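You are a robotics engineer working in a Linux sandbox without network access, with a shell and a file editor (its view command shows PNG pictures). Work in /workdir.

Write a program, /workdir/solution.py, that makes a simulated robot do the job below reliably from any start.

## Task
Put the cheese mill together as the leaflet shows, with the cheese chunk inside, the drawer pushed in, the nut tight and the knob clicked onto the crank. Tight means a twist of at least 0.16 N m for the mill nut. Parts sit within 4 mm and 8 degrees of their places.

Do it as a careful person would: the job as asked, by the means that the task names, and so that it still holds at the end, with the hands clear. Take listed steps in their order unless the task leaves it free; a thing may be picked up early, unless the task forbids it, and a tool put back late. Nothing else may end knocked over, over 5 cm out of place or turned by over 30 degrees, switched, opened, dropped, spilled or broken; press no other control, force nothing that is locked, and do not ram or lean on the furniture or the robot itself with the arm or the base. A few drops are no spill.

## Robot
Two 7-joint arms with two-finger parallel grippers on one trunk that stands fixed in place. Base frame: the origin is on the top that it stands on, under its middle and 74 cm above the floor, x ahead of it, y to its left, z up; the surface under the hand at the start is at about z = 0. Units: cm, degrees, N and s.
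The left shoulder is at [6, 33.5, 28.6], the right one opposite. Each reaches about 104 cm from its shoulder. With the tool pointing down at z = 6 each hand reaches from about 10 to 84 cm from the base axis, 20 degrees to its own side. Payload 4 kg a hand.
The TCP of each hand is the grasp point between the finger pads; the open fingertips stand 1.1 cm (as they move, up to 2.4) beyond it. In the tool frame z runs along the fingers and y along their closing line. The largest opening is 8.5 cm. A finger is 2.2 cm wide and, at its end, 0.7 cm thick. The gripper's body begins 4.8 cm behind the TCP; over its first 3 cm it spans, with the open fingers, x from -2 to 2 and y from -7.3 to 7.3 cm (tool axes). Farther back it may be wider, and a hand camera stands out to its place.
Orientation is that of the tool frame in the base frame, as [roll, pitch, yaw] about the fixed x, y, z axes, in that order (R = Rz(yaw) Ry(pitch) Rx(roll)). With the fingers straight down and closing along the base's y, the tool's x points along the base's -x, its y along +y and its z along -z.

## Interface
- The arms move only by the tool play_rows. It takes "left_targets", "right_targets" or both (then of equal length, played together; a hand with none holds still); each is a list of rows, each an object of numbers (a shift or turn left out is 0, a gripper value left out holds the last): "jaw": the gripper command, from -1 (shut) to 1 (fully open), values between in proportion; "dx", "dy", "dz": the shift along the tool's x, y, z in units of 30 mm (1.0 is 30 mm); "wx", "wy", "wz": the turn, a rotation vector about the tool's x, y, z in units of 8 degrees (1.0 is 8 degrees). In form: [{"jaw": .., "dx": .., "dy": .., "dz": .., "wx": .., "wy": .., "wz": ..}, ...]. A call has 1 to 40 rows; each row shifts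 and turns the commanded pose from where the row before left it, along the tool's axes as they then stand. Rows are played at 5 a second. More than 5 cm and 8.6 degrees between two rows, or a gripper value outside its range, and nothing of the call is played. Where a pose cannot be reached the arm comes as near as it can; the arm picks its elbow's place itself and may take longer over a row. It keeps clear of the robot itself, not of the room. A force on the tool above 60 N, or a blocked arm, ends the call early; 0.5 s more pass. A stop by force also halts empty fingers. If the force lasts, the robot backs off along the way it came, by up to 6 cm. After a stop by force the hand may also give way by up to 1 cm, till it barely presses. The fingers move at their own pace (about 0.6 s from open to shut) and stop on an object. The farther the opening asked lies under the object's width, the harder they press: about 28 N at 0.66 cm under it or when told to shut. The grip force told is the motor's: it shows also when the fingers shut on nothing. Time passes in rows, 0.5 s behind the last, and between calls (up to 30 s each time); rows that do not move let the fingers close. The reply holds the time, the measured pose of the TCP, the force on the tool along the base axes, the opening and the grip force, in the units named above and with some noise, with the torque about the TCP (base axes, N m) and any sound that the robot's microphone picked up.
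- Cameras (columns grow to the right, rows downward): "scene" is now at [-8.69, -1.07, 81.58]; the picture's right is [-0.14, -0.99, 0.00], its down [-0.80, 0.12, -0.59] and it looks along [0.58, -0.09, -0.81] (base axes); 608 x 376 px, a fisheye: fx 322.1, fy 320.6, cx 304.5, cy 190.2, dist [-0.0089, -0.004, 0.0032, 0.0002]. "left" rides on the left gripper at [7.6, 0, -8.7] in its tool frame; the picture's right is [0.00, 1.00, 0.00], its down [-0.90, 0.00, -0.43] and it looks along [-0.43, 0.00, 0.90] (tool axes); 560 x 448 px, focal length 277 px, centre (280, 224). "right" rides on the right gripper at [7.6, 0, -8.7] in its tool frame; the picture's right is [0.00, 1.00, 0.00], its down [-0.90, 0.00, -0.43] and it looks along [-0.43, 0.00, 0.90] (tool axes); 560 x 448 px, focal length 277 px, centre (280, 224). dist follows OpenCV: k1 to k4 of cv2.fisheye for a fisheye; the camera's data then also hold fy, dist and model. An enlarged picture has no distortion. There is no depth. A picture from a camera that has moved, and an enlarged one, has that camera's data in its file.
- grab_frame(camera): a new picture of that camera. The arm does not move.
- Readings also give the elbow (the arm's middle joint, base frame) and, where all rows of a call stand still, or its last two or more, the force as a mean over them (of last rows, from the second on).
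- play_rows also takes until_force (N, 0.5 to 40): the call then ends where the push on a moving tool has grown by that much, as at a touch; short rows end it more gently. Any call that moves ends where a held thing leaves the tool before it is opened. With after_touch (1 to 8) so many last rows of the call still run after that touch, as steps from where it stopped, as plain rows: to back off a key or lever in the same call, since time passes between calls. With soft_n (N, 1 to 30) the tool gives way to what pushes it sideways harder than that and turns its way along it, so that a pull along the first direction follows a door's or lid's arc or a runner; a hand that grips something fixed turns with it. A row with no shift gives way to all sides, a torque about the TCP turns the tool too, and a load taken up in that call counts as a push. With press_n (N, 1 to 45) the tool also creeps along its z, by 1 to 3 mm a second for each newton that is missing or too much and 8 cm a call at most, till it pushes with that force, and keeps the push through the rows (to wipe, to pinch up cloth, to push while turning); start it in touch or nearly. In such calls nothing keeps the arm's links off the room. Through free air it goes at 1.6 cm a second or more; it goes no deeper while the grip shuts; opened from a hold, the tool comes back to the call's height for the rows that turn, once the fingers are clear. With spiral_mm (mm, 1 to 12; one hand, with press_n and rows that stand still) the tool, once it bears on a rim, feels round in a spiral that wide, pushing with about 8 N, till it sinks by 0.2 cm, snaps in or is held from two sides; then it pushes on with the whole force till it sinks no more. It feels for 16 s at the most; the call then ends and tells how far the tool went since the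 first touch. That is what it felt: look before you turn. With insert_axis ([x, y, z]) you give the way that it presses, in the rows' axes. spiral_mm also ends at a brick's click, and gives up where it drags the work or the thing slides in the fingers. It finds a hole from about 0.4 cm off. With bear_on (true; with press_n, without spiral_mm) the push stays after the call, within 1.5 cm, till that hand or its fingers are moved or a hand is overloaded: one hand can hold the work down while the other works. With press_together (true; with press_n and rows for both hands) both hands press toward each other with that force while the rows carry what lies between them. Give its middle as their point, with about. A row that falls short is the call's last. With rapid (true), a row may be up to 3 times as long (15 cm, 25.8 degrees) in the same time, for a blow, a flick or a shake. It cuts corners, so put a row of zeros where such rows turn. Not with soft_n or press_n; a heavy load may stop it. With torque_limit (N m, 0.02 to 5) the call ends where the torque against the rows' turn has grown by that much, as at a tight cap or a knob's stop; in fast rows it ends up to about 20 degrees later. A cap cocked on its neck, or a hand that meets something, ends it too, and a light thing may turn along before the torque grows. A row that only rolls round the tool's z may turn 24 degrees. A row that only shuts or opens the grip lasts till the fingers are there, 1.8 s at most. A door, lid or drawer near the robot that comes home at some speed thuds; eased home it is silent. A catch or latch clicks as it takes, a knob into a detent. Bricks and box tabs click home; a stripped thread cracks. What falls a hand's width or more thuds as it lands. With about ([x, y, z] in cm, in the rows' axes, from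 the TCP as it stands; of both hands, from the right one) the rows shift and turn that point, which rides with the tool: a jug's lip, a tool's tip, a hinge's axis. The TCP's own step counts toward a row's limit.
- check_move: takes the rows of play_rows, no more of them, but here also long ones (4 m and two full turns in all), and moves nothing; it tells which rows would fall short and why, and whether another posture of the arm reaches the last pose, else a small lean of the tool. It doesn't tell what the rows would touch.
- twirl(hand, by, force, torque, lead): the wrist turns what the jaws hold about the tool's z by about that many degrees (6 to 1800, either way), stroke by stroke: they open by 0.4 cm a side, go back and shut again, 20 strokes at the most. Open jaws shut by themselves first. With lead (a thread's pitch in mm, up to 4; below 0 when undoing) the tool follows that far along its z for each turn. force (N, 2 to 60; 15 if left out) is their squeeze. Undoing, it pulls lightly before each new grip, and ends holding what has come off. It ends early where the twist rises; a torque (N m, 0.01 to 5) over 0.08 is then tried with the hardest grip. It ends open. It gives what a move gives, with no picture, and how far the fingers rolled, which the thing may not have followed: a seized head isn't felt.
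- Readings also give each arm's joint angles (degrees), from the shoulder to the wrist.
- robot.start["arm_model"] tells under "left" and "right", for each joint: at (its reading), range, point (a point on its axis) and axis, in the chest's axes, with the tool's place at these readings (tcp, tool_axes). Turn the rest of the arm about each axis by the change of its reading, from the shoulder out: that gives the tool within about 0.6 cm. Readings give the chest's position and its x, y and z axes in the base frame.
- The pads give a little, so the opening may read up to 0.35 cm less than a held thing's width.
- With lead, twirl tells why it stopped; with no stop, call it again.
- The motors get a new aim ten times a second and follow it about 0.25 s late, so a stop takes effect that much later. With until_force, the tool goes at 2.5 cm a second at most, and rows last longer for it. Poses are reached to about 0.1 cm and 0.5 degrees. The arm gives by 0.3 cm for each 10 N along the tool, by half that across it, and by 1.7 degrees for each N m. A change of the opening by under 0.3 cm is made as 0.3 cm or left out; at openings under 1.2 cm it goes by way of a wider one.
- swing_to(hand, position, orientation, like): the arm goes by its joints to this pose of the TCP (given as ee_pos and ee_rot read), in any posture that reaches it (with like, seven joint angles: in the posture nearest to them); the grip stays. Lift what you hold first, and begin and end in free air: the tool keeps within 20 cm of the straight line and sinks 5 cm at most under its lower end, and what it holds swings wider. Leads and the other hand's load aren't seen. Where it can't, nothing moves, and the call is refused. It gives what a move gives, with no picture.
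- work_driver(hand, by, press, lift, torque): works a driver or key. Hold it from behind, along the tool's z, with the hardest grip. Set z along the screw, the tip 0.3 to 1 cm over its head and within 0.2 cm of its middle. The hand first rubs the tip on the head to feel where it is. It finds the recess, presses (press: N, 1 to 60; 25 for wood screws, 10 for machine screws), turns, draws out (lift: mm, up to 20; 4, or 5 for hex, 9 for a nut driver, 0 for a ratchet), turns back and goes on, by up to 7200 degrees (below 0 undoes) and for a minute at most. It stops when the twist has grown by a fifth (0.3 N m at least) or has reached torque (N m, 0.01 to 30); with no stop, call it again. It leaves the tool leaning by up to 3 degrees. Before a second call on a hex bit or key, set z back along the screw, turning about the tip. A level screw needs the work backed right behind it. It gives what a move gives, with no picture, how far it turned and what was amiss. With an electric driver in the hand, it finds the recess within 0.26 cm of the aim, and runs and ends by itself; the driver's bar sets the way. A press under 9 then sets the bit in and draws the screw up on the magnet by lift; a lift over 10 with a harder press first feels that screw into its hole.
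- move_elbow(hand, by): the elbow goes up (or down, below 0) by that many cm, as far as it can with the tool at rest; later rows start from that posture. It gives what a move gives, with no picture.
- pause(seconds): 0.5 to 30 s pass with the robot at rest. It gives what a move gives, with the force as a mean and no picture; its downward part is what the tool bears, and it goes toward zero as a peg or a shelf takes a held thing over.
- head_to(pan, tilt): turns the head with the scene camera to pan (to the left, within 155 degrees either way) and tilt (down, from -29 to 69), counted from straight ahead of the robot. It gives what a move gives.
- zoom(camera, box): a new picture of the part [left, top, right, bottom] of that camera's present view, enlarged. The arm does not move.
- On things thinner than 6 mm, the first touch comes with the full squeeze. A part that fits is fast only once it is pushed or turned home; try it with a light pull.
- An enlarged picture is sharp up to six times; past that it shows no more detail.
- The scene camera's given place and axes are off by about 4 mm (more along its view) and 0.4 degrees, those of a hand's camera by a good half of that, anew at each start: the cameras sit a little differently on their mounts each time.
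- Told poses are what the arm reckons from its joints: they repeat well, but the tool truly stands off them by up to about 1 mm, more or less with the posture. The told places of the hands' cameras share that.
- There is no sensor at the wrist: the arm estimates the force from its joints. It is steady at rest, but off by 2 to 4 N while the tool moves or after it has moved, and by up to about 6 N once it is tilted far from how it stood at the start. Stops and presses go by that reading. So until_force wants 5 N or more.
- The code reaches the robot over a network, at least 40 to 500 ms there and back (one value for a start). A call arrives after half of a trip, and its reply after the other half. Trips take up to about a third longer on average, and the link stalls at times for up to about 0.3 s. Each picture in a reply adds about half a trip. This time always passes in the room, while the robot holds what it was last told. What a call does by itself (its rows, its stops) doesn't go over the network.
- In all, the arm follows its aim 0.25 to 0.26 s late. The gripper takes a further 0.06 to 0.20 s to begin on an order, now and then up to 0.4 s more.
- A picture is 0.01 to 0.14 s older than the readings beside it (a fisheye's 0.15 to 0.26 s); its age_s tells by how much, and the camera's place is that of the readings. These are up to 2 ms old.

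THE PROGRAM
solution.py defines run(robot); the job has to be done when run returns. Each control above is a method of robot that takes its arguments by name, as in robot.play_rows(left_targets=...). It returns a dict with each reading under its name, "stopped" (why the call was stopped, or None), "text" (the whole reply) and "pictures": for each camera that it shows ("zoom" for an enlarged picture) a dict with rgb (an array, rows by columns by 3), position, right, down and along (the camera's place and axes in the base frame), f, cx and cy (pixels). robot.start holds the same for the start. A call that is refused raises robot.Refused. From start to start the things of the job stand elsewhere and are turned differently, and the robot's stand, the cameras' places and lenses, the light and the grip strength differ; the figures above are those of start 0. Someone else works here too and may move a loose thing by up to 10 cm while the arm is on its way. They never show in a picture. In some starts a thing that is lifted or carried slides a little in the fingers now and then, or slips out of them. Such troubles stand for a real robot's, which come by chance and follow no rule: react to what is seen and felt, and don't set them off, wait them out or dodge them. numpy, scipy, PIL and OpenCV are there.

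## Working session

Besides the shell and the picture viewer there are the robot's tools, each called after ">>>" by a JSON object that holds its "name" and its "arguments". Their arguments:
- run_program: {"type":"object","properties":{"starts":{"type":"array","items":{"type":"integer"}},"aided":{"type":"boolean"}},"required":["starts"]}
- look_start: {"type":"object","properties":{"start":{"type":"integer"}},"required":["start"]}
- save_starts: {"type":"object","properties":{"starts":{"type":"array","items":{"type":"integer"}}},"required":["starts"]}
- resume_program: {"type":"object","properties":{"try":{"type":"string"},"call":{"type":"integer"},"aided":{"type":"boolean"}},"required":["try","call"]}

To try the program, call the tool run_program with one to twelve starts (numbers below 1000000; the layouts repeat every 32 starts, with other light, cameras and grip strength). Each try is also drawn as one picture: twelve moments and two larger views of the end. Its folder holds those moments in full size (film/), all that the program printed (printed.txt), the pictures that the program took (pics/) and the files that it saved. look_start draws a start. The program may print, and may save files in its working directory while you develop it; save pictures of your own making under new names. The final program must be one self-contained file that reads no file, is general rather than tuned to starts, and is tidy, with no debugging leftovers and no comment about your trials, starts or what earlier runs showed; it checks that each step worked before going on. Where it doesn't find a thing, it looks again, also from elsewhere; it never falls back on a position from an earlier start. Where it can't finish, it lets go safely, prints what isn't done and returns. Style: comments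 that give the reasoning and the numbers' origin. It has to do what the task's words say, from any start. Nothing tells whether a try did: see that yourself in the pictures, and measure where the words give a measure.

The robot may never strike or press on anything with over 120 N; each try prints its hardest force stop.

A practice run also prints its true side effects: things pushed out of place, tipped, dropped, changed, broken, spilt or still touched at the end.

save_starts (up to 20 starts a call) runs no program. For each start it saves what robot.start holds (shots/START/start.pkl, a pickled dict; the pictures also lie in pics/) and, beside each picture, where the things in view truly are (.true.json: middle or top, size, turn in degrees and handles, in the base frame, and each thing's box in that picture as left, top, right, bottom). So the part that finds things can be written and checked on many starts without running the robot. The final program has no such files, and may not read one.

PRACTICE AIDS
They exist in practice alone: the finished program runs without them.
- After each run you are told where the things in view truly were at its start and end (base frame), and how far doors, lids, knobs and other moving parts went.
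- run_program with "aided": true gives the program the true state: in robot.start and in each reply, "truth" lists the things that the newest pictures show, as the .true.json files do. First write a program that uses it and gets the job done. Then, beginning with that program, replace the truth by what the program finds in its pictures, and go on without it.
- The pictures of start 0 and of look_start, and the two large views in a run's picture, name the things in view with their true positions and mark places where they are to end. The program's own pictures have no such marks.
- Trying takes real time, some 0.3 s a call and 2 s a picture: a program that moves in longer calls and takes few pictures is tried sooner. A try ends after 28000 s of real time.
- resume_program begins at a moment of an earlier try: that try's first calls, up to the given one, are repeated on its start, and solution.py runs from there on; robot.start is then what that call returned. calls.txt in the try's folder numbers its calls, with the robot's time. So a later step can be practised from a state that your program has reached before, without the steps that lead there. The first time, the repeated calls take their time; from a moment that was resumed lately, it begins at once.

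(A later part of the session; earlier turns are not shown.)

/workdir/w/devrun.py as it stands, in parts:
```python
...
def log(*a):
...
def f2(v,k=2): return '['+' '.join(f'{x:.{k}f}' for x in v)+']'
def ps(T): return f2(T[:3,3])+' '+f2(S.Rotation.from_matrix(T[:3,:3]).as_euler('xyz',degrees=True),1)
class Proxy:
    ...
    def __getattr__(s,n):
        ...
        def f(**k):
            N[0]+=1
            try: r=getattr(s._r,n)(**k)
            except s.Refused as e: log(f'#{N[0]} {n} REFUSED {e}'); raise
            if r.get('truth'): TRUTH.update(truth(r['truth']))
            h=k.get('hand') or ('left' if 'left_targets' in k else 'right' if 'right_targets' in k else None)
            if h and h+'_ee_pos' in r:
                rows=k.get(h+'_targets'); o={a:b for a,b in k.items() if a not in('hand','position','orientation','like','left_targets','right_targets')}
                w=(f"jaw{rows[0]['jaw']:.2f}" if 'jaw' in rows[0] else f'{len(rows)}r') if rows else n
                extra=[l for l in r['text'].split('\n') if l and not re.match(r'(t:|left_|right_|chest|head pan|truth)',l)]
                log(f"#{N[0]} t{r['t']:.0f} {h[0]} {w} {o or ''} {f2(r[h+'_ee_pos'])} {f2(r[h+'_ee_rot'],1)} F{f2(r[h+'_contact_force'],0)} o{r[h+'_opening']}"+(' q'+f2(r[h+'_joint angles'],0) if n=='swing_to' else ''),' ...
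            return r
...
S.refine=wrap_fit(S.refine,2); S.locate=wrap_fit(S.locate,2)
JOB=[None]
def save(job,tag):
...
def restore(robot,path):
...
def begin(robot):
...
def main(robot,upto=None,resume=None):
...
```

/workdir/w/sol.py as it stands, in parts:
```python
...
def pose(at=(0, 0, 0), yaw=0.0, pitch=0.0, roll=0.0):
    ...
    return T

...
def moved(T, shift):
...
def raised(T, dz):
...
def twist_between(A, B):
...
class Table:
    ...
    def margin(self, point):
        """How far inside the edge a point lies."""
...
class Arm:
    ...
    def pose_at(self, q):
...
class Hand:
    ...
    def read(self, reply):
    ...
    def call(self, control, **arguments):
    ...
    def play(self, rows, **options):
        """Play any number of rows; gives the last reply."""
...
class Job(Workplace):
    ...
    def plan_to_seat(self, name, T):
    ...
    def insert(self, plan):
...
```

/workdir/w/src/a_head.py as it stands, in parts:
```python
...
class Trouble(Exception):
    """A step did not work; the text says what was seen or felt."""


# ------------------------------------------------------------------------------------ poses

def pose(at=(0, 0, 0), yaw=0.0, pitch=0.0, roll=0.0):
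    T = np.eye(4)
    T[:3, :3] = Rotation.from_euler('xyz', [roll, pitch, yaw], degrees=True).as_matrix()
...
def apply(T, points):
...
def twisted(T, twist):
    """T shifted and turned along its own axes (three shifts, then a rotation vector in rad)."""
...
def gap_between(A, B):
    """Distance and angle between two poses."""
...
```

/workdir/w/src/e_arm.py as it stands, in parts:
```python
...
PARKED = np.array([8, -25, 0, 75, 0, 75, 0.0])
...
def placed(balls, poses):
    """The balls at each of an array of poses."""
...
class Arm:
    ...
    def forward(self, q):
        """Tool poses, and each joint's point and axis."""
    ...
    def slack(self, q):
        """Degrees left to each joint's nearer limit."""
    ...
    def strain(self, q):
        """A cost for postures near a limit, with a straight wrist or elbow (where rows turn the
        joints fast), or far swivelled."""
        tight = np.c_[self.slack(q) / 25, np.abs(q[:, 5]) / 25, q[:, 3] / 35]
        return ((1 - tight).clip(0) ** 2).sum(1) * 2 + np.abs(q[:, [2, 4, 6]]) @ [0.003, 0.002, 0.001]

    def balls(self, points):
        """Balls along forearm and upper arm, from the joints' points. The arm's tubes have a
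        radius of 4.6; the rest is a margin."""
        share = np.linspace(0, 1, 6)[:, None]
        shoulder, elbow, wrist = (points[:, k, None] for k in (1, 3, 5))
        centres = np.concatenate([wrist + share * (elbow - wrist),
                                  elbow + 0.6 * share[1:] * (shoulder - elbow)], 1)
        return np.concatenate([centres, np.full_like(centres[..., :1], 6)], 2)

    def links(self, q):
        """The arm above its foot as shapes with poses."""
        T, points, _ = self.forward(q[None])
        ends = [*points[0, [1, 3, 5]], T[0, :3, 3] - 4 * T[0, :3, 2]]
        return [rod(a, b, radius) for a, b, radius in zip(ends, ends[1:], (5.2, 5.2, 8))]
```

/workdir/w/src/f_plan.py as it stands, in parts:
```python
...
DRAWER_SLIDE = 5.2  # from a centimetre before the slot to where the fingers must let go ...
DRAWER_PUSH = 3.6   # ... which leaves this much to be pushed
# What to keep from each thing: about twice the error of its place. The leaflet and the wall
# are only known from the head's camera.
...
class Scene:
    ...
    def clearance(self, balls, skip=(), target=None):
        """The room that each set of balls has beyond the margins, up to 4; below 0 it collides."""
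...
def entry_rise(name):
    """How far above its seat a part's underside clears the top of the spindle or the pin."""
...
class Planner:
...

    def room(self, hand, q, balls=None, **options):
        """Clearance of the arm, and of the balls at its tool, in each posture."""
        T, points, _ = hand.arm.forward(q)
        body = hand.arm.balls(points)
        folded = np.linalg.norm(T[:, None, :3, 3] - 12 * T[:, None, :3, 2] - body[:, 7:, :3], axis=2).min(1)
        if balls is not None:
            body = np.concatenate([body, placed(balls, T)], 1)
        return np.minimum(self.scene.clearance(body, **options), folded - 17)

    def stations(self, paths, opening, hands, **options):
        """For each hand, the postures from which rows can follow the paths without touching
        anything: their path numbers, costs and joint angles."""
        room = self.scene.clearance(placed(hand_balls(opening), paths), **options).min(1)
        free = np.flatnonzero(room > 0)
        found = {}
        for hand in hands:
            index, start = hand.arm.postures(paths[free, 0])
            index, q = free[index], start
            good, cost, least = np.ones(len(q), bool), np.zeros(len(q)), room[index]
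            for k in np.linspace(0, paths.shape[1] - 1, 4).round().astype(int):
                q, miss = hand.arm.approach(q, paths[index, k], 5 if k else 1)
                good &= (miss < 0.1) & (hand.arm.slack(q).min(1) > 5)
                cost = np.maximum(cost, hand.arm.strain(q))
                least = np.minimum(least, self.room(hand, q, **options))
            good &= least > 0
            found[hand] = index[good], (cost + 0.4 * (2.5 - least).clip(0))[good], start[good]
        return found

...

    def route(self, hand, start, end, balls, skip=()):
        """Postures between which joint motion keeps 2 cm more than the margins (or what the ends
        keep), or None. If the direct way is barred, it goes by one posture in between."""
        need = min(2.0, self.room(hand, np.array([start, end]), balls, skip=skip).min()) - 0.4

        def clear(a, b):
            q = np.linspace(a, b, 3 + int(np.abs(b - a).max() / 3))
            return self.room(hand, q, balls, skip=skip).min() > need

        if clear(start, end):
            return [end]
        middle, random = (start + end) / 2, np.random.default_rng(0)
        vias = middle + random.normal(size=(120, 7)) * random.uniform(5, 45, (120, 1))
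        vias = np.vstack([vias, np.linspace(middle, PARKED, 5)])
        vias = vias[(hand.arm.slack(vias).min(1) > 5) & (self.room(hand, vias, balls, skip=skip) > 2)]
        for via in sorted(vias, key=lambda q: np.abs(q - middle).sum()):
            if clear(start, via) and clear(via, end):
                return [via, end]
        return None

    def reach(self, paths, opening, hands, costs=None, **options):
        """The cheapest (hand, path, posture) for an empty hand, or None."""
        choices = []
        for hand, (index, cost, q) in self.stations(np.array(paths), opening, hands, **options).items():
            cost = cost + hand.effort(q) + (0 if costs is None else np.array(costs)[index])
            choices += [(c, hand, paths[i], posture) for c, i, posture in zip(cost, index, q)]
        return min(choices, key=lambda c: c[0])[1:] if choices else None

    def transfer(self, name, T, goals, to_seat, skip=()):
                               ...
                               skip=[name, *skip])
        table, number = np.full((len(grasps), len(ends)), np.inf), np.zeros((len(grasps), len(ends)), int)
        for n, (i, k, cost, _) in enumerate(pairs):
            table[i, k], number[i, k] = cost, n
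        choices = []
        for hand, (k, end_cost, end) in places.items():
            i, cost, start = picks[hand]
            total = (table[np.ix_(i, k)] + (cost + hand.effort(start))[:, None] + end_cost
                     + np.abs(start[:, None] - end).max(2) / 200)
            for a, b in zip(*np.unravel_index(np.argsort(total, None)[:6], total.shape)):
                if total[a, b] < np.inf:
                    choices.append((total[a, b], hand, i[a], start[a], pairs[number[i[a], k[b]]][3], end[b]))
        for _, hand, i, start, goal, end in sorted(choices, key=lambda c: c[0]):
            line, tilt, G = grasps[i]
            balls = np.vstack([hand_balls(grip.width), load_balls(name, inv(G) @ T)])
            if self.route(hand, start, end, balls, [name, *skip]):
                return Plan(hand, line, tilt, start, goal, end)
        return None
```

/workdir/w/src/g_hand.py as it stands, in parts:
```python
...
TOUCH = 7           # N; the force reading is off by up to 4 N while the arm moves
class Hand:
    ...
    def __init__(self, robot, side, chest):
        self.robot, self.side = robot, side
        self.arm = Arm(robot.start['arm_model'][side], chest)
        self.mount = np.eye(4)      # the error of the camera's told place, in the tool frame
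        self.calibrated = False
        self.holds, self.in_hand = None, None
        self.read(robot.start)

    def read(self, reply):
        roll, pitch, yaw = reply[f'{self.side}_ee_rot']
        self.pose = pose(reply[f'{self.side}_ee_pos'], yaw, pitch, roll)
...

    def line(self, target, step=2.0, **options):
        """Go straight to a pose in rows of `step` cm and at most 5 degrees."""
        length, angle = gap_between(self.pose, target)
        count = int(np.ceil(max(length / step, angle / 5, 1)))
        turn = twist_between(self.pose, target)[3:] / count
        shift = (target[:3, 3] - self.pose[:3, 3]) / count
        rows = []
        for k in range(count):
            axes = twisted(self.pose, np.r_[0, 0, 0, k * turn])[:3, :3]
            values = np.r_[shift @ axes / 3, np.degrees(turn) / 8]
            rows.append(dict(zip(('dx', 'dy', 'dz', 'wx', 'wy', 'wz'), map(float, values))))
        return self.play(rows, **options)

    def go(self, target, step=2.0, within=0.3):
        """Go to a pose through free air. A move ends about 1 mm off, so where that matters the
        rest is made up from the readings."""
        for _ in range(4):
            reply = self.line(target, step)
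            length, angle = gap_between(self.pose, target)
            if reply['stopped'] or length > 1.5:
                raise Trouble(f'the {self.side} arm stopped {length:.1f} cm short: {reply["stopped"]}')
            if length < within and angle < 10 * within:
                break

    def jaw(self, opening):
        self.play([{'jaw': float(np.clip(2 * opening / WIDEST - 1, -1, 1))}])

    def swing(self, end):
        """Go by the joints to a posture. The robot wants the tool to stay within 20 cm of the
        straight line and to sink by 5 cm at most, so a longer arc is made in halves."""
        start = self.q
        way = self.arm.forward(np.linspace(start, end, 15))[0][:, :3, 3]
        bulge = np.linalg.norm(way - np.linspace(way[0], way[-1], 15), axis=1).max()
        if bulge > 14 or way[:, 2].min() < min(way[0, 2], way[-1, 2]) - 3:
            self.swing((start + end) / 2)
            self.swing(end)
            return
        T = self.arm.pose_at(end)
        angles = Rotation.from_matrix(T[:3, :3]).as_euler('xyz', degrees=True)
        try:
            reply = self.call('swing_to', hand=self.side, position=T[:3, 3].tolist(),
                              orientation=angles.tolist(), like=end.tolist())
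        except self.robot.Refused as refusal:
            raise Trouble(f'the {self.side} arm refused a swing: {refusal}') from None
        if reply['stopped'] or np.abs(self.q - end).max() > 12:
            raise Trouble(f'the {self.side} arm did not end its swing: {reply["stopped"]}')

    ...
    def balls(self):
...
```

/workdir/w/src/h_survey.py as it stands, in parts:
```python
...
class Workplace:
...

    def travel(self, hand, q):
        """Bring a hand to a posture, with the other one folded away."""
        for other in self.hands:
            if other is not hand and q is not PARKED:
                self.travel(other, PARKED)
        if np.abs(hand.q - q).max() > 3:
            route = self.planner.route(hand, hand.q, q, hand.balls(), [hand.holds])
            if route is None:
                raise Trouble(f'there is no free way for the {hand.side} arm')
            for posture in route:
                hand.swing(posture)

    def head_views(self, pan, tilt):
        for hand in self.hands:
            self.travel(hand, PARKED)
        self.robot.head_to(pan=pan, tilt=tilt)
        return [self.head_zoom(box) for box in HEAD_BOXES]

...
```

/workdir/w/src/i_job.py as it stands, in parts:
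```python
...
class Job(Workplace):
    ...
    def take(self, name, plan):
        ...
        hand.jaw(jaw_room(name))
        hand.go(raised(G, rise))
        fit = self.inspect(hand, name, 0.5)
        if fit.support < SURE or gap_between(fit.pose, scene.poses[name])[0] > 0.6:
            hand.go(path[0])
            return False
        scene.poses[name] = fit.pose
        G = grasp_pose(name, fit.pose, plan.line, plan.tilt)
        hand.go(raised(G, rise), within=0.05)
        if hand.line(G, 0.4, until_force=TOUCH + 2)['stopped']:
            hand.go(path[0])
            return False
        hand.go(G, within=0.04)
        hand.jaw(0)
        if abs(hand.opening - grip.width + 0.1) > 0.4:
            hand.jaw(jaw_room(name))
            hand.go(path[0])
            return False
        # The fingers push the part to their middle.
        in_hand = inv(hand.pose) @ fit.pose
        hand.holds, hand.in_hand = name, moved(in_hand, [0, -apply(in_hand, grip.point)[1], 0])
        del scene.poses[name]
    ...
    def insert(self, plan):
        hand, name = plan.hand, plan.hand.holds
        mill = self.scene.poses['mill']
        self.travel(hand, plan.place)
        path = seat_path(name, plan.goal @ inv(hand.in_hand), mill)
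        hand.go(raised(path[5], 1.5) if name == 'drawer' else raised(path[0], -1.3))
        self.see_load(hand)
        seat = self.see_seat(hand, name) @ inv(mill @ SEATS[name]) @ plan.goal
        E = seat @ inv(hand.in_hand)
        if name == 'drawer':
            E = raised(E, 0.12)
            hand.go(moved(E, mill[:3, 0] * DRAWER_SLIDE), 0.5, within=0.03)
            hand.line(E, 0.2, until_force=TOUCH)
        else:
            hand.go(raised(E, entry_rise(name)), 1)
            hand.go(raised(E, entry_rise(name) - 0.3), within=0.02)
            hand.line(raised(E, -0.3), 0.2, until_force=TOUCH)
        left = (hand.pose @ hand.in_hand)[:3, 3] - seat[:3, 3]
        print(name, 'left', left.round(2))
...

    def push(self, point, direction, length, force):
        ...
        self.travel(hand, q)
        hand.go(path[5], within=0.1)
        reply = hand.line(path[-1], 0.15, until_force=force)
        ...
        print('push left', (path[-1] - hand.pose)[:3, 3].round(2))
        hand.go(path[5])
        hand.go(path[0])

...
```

```bash
cd /workdir && cat > solution.py <<'EOF'
import sys; sys.path.insert(0,'/workdir/w')
import devrun,pickle,numpy as np
from devrun import S,log,f2,ps
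def run(robot):
    now=robot.start; robot=devrun.begin(robot)
    job=devrun.restore(robot,'/workdir/runs/009_start2/state_drawer.pkl')
    for h in job.hands: h.read(now)
    h=job.hands[1]; sc=job.scene; sc.poses['mill']=S.pose((33,0.05,0),180); T=S.pose((23.63,30.83,0),-11.7)
    q0=h.q.copy(); job.hands[0].q=S.PARKED; job.planner.hands=[h]
    p=job.plan_to_seat('drawer',T); log(q0,p.pick.round(),p.place.round())
    for u in np.linspace(0,1,9): log(u,ps(h.arm.pose_at(q0+u*(p.place-q0))))
    def sw(q,like=True):
        T=h.arm.pose_at(q); a=S.Rotation.from_matrix(T[:3,:3]).as_euler('xyz',degrees=True)
        try: h.call('swing_to',hand='right',position=T[:3,3].tolist(),orientation=a.tolist(),**(dict(like=q.tolist()) if like else {})); return True
        except robot.Refused: return False
    for u in (1,.75,.5,.25,.12):
        log('u',u)
        if sw(q0+u*(p.place-q0)): sw(q0)
EOF
```

```text
(no output)
```

>>> {"name": "resume_program", "arguments": {"try": "runs/009_start2", "call": 53}}

```text
start 2: the program ran to its end; ended at 123 s after 7 calls; force stops 0; side effects: mill drawer is still touched; picture: runs/010_start2/film.png
truly, at the start (base frame, cm): mill drawer middle [24.3, 38.6, 1.7], turned 79.0 degrees; grating disc middle [39.9, 22.6, 0.8], turned 171.0 degrees; cheese chunk middle [43.3, 34.7, 1.7], turned 122.0 degrees; mill barrel middle [25.1, -12.1, 3.5], turned -16.0 degrees; press plate middle [41.3, 11.5, 3.3], turned 74.0 degrees; mill lid middle [54.2, -24.7, 1.3], turned -34.0 degrees; mill crank middle [14.9, -23.8, 0.9], turned 148.0 degrees; crank knob middle [34.6, -23.7, 1.3], turned -32.0 degrees; mill nut middle [17.9, 13.0, 0.7], turned -91.0 degrees; leaflet middle [58.8, 8.4, 13.3], turned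 -91.0 degrees
truly, at the end (base frame, cm): mill drawer middle [24.6, 30.6, 15.6], turned 79.0 degrees; grating disc middle [39.9, 22.6, 0.8], turned 171.0 degrees; cheese chunk middle [43.3, 34.7, 1.7], turned 122.0 degrees; mill barrel middle [25.1, -12.1, 3.5], turned -16.0 degrees; press plate middle [41.3, 11.5, 3.3], turned 74.0 degrees; mill crank middle [14.9, -23.8, 0.9], turned 148.0 degrees; mill nut middle [17.9, 13.0, 0.7], turned -91.0 degrees; leaflet middle [58.8, 8.4, 13.3], turned -91.0 degrees
```

```bash
cd /workdir && sed -i "s/head pan|truth)/head pan|truth|left joints|right joints)/" w/devrun.py; cut -c1-230 $(ls -d runs/* | tail -1)/log.txt
```

```text
[ 60.1  62.5 -12.6  32.   -8.5  90.4 102.1] [ 60.  62. -11.  32. -10.  90. 103.] [  47.   22.  -46.  119. -136.  -56.   60.]
0.0 [26.39 30.24 17.09] [-179.9 -20.1 168.3]
0.125 [19.75 38.09 22.58] [168.1 -37.0 161.5]
0.25 [16.18 43.87 29.99] [165.5 -54.4 146.9]
0.375 [16.31 46.89 35.91] [-174.1 -66.9 110.3]
0.5 [18.90 46.58 37.71] [-139.4 -62.8 58.9]
0.625 [21.85 42.18 34.66] [-132.6 -48.1 33.3]
0.75 [23.42 32.86 28.25] [-141.7 -33.5 19.8]
0.875 [22.92 18.45 21.53] [-158.5 -23.4 9.1]
1.0 [20.61 0.05 17.91] [180.0 -20.0 0.0]
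u 1
#9 swing_to REFUSED it found no way there; nothing moved
u 0.75
#10 swing_to REFUSED it found no way there; nothing moved
u 0.5
#11 swing_to REFUSED it found no way there; nothing moved
u 0.25
#12 t116 r swing_to  [16.19 43.86 30.02] [165.7 -54.6 147.0] F[2 1 0] o5.8 q[57 52 -21 53 -40 54 91] 
#13 t119 r swing_to  [26.38 30.19 17.08] [180.0 -20.0 168.4] F[2 1 0] o5.8 q[60 62 -12 32 -9 90 102] 
u 0.12
#14 t121 r swing_to  [20.00 37.81 22.31] [168.6 -36.1 161.6] F[2 -1 2] o5.8 q[58 58 -17 42 -23 73 97] 
#15 t123 r swing_to  [26.38 30.22 17.04] [-179.8 -20.1 168.3] F[2 -0 -0] o5.8 q[61 62 -11 32 -10 91 103] 
```

```bash
cd /workdir && cat > solution.py <<'EOF'
import sys; sys.path.insert(0,'/workdir/w')
import devrun,pickle,numpy as np
from devrun import S,log,f2,ps
def run(robot):
    now=robot.start; P=devrun.begin(robot)
    job=devrun.restore(P,'/workdir/runs/009_start2/state_drawer.pkl')
    for h in job.hands: h.read(now); h.robot=robot
    h=job.hands[1]; T0=h.pose.copy(); rng=np.random.default_rng(1)
    def shift(d,n=1,pad=0):
        v=d@T0[:3,:3]/3/n; h.play([dict(dx=v[0],dy=v[1],dz=v[2])]*n+[dict(dx=0)]*pad)
    def err(T): return f2((h.pose-T)[:3,3]*10,1)+f2(np.degrees(S.twist_between(T,h.pose)[3:]),1)
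    aim=T0[:3,3].copy()
    for k in range(8):
        T=S.moved(T0,rng.uniform(-2,2,3)); shift(T[:3,3]-aim,3); aim=T[:3,3].copy(); s=err(T)
        if k%2: h.call('pause',seconds=1.0); s+=' P'+err(T)
        for j in range(3):
            d=(T-h.pose)[:3,3]*(1 if k<4 else .6); shift(d); aim+=d; s+=' '+err(T)
        log(s)
    for k in range(6):
        T=S.raised(T,-.4); shift(np.array([0,0,-.4]),3); log(err(T))
EOF
```

```text
(no output)
```

>>> {"name": "resume_program", "arguments": {"try": "runs/009_start2", "call": 53}}

```text
start 2: the program ran to its end; ended at 159 s after 42 calls; force stops 0; side effects: mill drawer is still touched; picture: runs/011_start2/film.png
truly, at the start (base frame, cm): mill drawer middle [24.3, 38.6, 1.7], turned 79.0 degrees; grating disc middle [39.9, 22.6, 0.8], turned 171.0 degrees; cheese chunk middle [43.3, 34.7, 1.7], turned 122.0 degrees; mill barrel middle [25.1, -12.1, 3.5], turned -16.0 degrees; press plate middle [41.3, 11.5, 3.3], turned 74.0 degrees; mill lid middle [54.2, -24.7, 1.3], turned -34.0 degrees; mill crank middle [14.9, -23.8, 0.9], turned 148.0 degrees; crank knob middle [34.6, -23.7, 1.3], turned -32.0 degrees; mill nut middle [17.9, 13.0, 0.7], turned -91.0 degrees; leaflet middle [58.8, 8.4, 13.3], turned -91.0 degrees
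truly, at the end (base frame, cm): mill drawer middle [23.8, 30.6, 15.1], turned 78.0 degrees; grating disc middle [39.9, 22.6, 0.8], turned 171.0 degrees; cheese chunk middle [43.3, 34.7, 1.7], turned 122.0 degrees; mill barrel middle [25.1, -12.1, 3.5], turned -16.0 degrees; press plate middle [41.3, 11.5, 3.3], turned 74.0 degrees; mill lid middle [54.2, -24.7, 1.3], turned -34.0 degrees; mill crank middle [14.9, -23.8, 0.9], turned 148.0 degrees; mill nut middle [17.9, 13.0, 0.7], turned -91.0 degrees; leaflet middle [58.8, 8.4, 13.3], turned -91.0 degrees
```

```bash
cd /workdir && cut -c1-230 $(ls -d runs/* | tail -1)/log.txt
```

```text
[0.5 0.1 -0.3][-0.1 0.0 0.0] [0.4 0.1 -0.6][-0.0 0.1 -0.0] [-0.7 0.1 1.2][-0.0 0.1 -0.0] [0.4 0.1 -0.1][-0.0 0.1 -0.0]
[0.5 -0.3 0.3][-0.1 0.1 -0.0] P[0.3 -0.1 -0.1][-0.0 0.1 -0.0] [0.3 -0.1 -0.1][-0.0 0.1 -0.0] [0.3 -0.1 -0.1][-0.0 0.1 -0.0] [0.3 -0.1 -0.1][-0.0 0.1 -0.0]
[-0.0 0.3 -0.1][-0.1 0.1 -0.0] [0.3 0.3 -0.4][-0.0 0.1 -0.0] [0.4 -1.0 0.7][-0.1 0.1 -0.0] [0.1 0.2 -0.8][-0.0 0.1 -0.0]
[0.4 -0.7 -0.4][-0.0 0.1 -0.0] P[0.5 -0.7 -0.5][-0.0 0.1 -0.0] [-0.1 0.4 -0.4][-0.0 0.1 -0.0] [-0.0 0.4 0.1][-0.0 0.1 -0.0] [-0.3 0.3 0.3][-0.0 0.1 -0.0]
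[0.5 -0.5 -0.0][-0.1 0.1 -0.0] [0.5 -0.5 -0.4][-0.0 0.1 -0.0] [-0.4 0.6 -0.2][-0.0 0.1 -0.0] [-0.2 0.6 -0.2][-0.0 0.1 -0.0]
[0.5 -0.4 -0.1][-0.1 0.1 -0.0] P[0.4 -0.4 -0.4][-0.0 0.1 -0.0] [0.4 -0.4 -0.4][-0.0 0.1 -0.0] [-0.0 0.5 0.6][-0.0 0.1 -0.0] [0.5 0.0 0.2][-0.1 0.1 -0.0]
[0.6 0.2 0.2][-0.1 0.0 0.0] [0.8 -0.2 -0.3][-0.0 0.1 -0.0] [0.9 -0.2 -0.2][-0.0 0.1 -0.0] [-0.5 -0.1 -0.4][-0.1 0.1 -0.0]
[1.0 -0.5 -0.7][-0.0 0.1 -0.0] P[1.1 -0.5 -0.5][-0.0 0.1 -0.0] [-0.3 0.3 0.3][-0.0 0.1 -0.0] [-0.2 0.2 -0.1][-0.0 0.1 -0.0] [-0.1 0.2 -0.0][-0.0 0.1 -0.0]
[-0.1 0.5 -0.3][-0.0 0.1 -0.0]
[1.2 -0.0 0.2][-0.1 0.1 -0.0]
[0.6 -0.2 -0.7][-0.0 0.1 -0.0]
[0.7 -0.1 -0.7][-0.0 0.1 -0.0]
[0.9 -0.0 -1.3][-0.0 0.1 -0.0]
[0.9 0.2 -0.8][-0.0 0.1 -0.0]
```

```bash
cd /workdir/w && python3 - <<'EOF'
p='src/g_hand.py'; s=open(p).read()
a=s.index("    def line(self"); b=s.index("    def jaw(self")
s=s[:a]+'''    def line(self, target, step=2.0, **options):
        """Go straight to a pose in rows of `step` cm and at most 5 degrees."""
        start = self.pose.copy()
        # The wrist sticks within 0.4 degrees of its aim; correcting that would only shake it.
        if gap_between(start, self.aim)[1] < 1:
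            start[:3, :3] = self.aim[:3, :3]
        self.aim = target
        length, angle = gap_between(start, target)
        count = int(np.ceil(max(length / step, angle / 5, 1)))
        turn = twist_between(start, target)[3:] / count
        shift = (target[:3, 3] - start[:3, 3]) / count
        rows = []
        for k in range(count):
            axes = twisted(start, np.r_[0, 0, 0, k * turn])[:3, :3]
            values = np.r_[shift @ axes / 3, np.degrees(turn) / 8]
            rows.append(dict(zip(('dx', 'dy', 'dz', 'wx', 'wy', 'wz'), map(float, values))))
        return self.play(rows, **options)

    def go(self, target, step=2.0):
        """Go to a pose through free air."""
        reply = self.line(target, step)
        length = gap_between(self.pose, target)[0]
        if reply['stopped'] or length > 1:
            raise Trouble(f'the {self.side} arm stopped {length:.1f} cm short: {reply["stopped"]}')

    def settle(self, target, point=(0, 0, 0), within=0.04):
        """Bring a point that rides with the tool onto the vertical through its target. The
        joints stick and slip by about 1 mm, so only part of each miss is made up."""
        for _ in range(6):
            miss = apply(target, point) - apply(self.pose, point)
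            if np.linalg.norm(miss * [1, 1, 0.4]) < within:
                break
            self.line(moved(target, self.pose[:3, 3] + 0.7 * miss - target[:3, 3]))

'''+s[b:]
s=s.replace("""        self.read(robot.start)

""","""        self.read(robot.start)
        self.aim = self.pose

""")
s=s.replace("""            raise Trouble(f'the {self.side} arm refused a swing: {refusal}') from None
""","""            raise Barred(f'the {self.side} arm refused a swing: {refusal}') from None
        self.aim = T
""")
open(p,'w').write(s)

p='src/a_head.py'; s=open(p).read()
s=s.replace('''seen or felt."""

''','''seen or felt."""


class Barred(Trouble):
    """The robot found a swing too close to itself; nothing moved."""

''')
open(p,'w').write(s)

p='src/e_arm.py'; s=open(p).read()
a=s.index("    def balls(self, points):"); b=s.index("    def links(self")
s=s[:a]+'''    def spine(self, q):
        """Tool poses, and points along hand (4), forearm (5) and upper arm (6) from the TCP back."""
        T, points, _ = self.forward(q)
        ends = [T[:, :3, 3] - 4 * T[:, :3, 2], points[:, 5], points[:, 3], points[:, 1]]
        parts = [np.linspace(a, b, n, endpoint=False, axis=1) for a, b, n in zip(ends, ends[1:], (4, 5, 6))]
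        return T, np.concatenate(parts, 1)

'''+s[b:]
s=s.replace("""        return ((1 - tight).clip(0) ** 2).sum(1) * 2 + np.abs(q[:, [2, 4, 6]]) @ [0.003, 0.002, 0.001]""",
"""        return ((1 - tight).clip(0) ** 2).sum(1) * 2 + np.abs(q[:, [2, 4, 6]]) @ [0.003, 0.003, 0.001]""")
open(p,'w').write(s)

p='src/f_plan.py'; s=open(p).read()
a=s.index("    def room(self"); b=s.index("    def stations(")
s=s[:a]+'''    def room(self, hand, q, balls=None, beside=PARKED, **options):
        """Clearance of the arm, and of the balls at its tool, in each posture: from the things,
        from its own upper arm and from the other arm, which stands in the posture `beside`."""
        T, spine = hand.arm.spine(q)
        other = next(h for h in self.hands if h is not hand).arm.spine(beside[None])[1][0]
        # The tubes have a radius of 4.6 and the hand of about 8; the rest is a margin.
        body = np.concatenate([spine[:, 4:13], np.full((len(q), 9, 1), 6)], 2)
        if balls is not None:
            body = np.concatenate([body, placed(balls, T)], 1)
        folded = np.linalg.norm(spine[:, :3, None] - spine[:, None, 10:], axis=3).min((1, 2))
        crossed = np.linalg.norm(spine[:, :, None] - other, axis=3).min((1, 2))
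        return np.minimum(self.scene.clearance(body, **options), np.minimum(folded - 16, crossed - 16))

'''+s[b:]
a=s.index("    def route(self"); b=s.index("    def reach(")
s=s[:a]+'''    def routes(self, hand, start, end, balls, **options):
        """Lists of postures between which joint motion keeps 2 cm more than the margins (or what
        the ends keep): the direct way first, then ways by one posture in between."""
        need = min(2.0, self.room(hand, np.array([start, end]), balls, **options).min()) - 0.4

        def clear(a, b):
            q = np.linspace(a, b, 3 + int(np.abs(b - a).max() / 3))
            return self.room(hand, q, balls, **options).min() > need

        if clear(start, end):
            yield [end]
        middle, random = (start + end) / 2, np.random.default_rng(0)
        vias = middle + random.normal(size=(120, 7)) * random.uniform(8, 45, (120, 1))
        vias = np.vstack([vias, np.linspace(middle, PARKED, 5)[1:]])
        vias = vias[(hand.arm.slack(vias).min(1) > 5) & (self.room(hand, vias, balls, **options) > 2)]
        for via in sorted(vias, key=lambda q: np.abs(q - middle).sum()):
            if clear(start, via) and clear(via, end):
                yield [via, end]

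'''+s[b:]
s=s.replace("if self.route(hand, start, end, balls, [name, *skip]):","if any(self.routes(hand, start, end, balls, skip=[name, *skip])):")
s=s.replace("np.abs(start[:, None] - end).max(2) / 200)","np.abs(start[:, None] - end) @ CARRYING)")
s=s.replace("# What to keep from each thing","# The cost of a degree of each joint with a part in the hand: joints 5 and 6 tip it.\nCARRYING = np.array([1, 1, 1, 1, 3, 3, 1]) / 600\n# What to keep from each thing")
open(p,'w').write(s)

p='src/h_survey.py'; s=open(p).read()
a=s.index("    def travel(self"); b=s.index("    def head_views(")
s=s[:a]+'''    def travel(self, hand, q):
        """Bring a hand to a posture, with the other one folded away."""
        other = next(h for h in self.hands if h is not hand)
        if q is not PARKED:
            self.travel(other, PARKED)
        for refusals in range(5):
            if np.abs(hand.q - q).max() < 3:
                return
            routes = self.planner.routes(hand, hand.q, q, hand.balls(), beside=other.q)
            try:
                for posture in next(itertools.islice(routes, refusals ** 2, None), []):
                    hand.swing(posture)
            except Barred:
                continue
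        raise Trouble(f'there is no free way for the {hand.side} arm')

'''+s[b:]
open(p,'w').write(s)

p='src/i_job.py'; s=open(p).read()
s=s.replace("        hand.go(raised(G, rise), within=0.05)\n        if hand.line(G, 0.4, until_force=TOUCH + 2)['stopped']:","        hand.go(raised(G, rise - 0.8))\n        if hand.line(G, 0.4, until_force=TOUCH + 2)['stopped']:")
s=s.replace("        hand.go(G, within=0.04)\n","        hand.settle(G, within=0.06)\n")
s=s.replace("""            hand.go(moved(E, mill[:3, 0] * DRAWER_SLIDE), 0.5, within=0.03)
""","""            hand.go(moved(E, mill[:3, 0] * DRAWER_SLIDE), 0.5)
            hand.go(moved(E, mill[:3, 0] * (DRAWER_SLIDE - 0.5)), 0.5)
            hand.settle(moved(E, mill[:3, 0] * (DRAWER_SLIDE - 0.5)), apply(hand.in_hand, (-4, 0, 0)))
""")
s=s.replace("""            hand.go(raised(E, entry_rise(name) - 0.3), within=0.02)
""","""            hand.go(raised(E, entry_rise(name) - 0.35))
            hand.settle(raised(E, entry_rise(name) - 0.35), hand.in_hand[:3, 3])
""")
s=s.replace("hand.go(path[5], within=0.1)","hand.go(path[5])")
s=s.replace("print(","log(")
open(p,'w').write(s)
EOF
sed -i 's/^JOB=\[None\]/JOB=[None]; S.log=log/' devrun.py; sh build.sh
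cat > ../solution.py <<'EOF'
import sys; sys.path.insert(0,'/workdir/w')
import devrun
def run(robot): devrun.main(robot,'crank')
EOF
```

```text
(no output)
```

>>> {"name": "run_program", "arguments": {"starts": [7], "aided": true}}

```text
start 7: the program ran to its end; ended at 348 s after 169 calls; force stops 0; side effects: mill press is still touched; picture: runs/012_start7/film.png
truly, at the start (base frame, cm): mill drawer middle [14.1, 9.0, 1.7], turned 75.0 degrees; grating disc middle [38.0, 22.8, 0.8], turned 13.0 degrees; cheese chunk middle [12.7, 20.5, 1.7], turned -146.0 degrees; mill barrel middle [35.9, 33.4, 3.5], turned -164.0 degrees; press plate middle [28.1, -11.5, 3.3], turned -155.0 degrees; mill lid middle [37.0, -22.8, 1.3], turned 38.0 degrees; mill crank middle [37.1, 13.4, 0.9], turned 171.0 degrees; crank knob middle [4.1, -16.7, 1.3], turned -81.0 degrees; mill nut middle [25.0, -20.6, 0.7], turned 45.0 degrees; leaflet middle [60.8, 3.5, 13.3], turned -91.0 degrees
truly, at the end (base frame, cm): mill drawer middle [31.5, -0.1, 2.7], turned -90.0 degrees; grating disc middle [33.0, 0.1, 6.6], turned 11.0 degrees; cheese chunk middle [33.0, -2.0, 7.7], turned -90.0 degrees; mill barrel middle [33.0, 0.0, 9.5], turned -132.0 degrees; press plate middle [30.6, 4.2, 20.9], turned -150.0 degrees; mill lid middle [37.0, -22.8, 1.3], turned 38.0 degrees; mill crank middle [37.1, 13.4, 0.9], turned 171.0 degrees; crank knob middle [4.1, -16.7, 1.3], turned -81.0 degrees; mill nut middle [25.0, -20.6, 0.7], turned 45.0 degrees; leaflet middle [60.8, 3.5, 13.3], turned -91.0 degrees
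EXC Trouble('the plate is not seen between the fingers')
```

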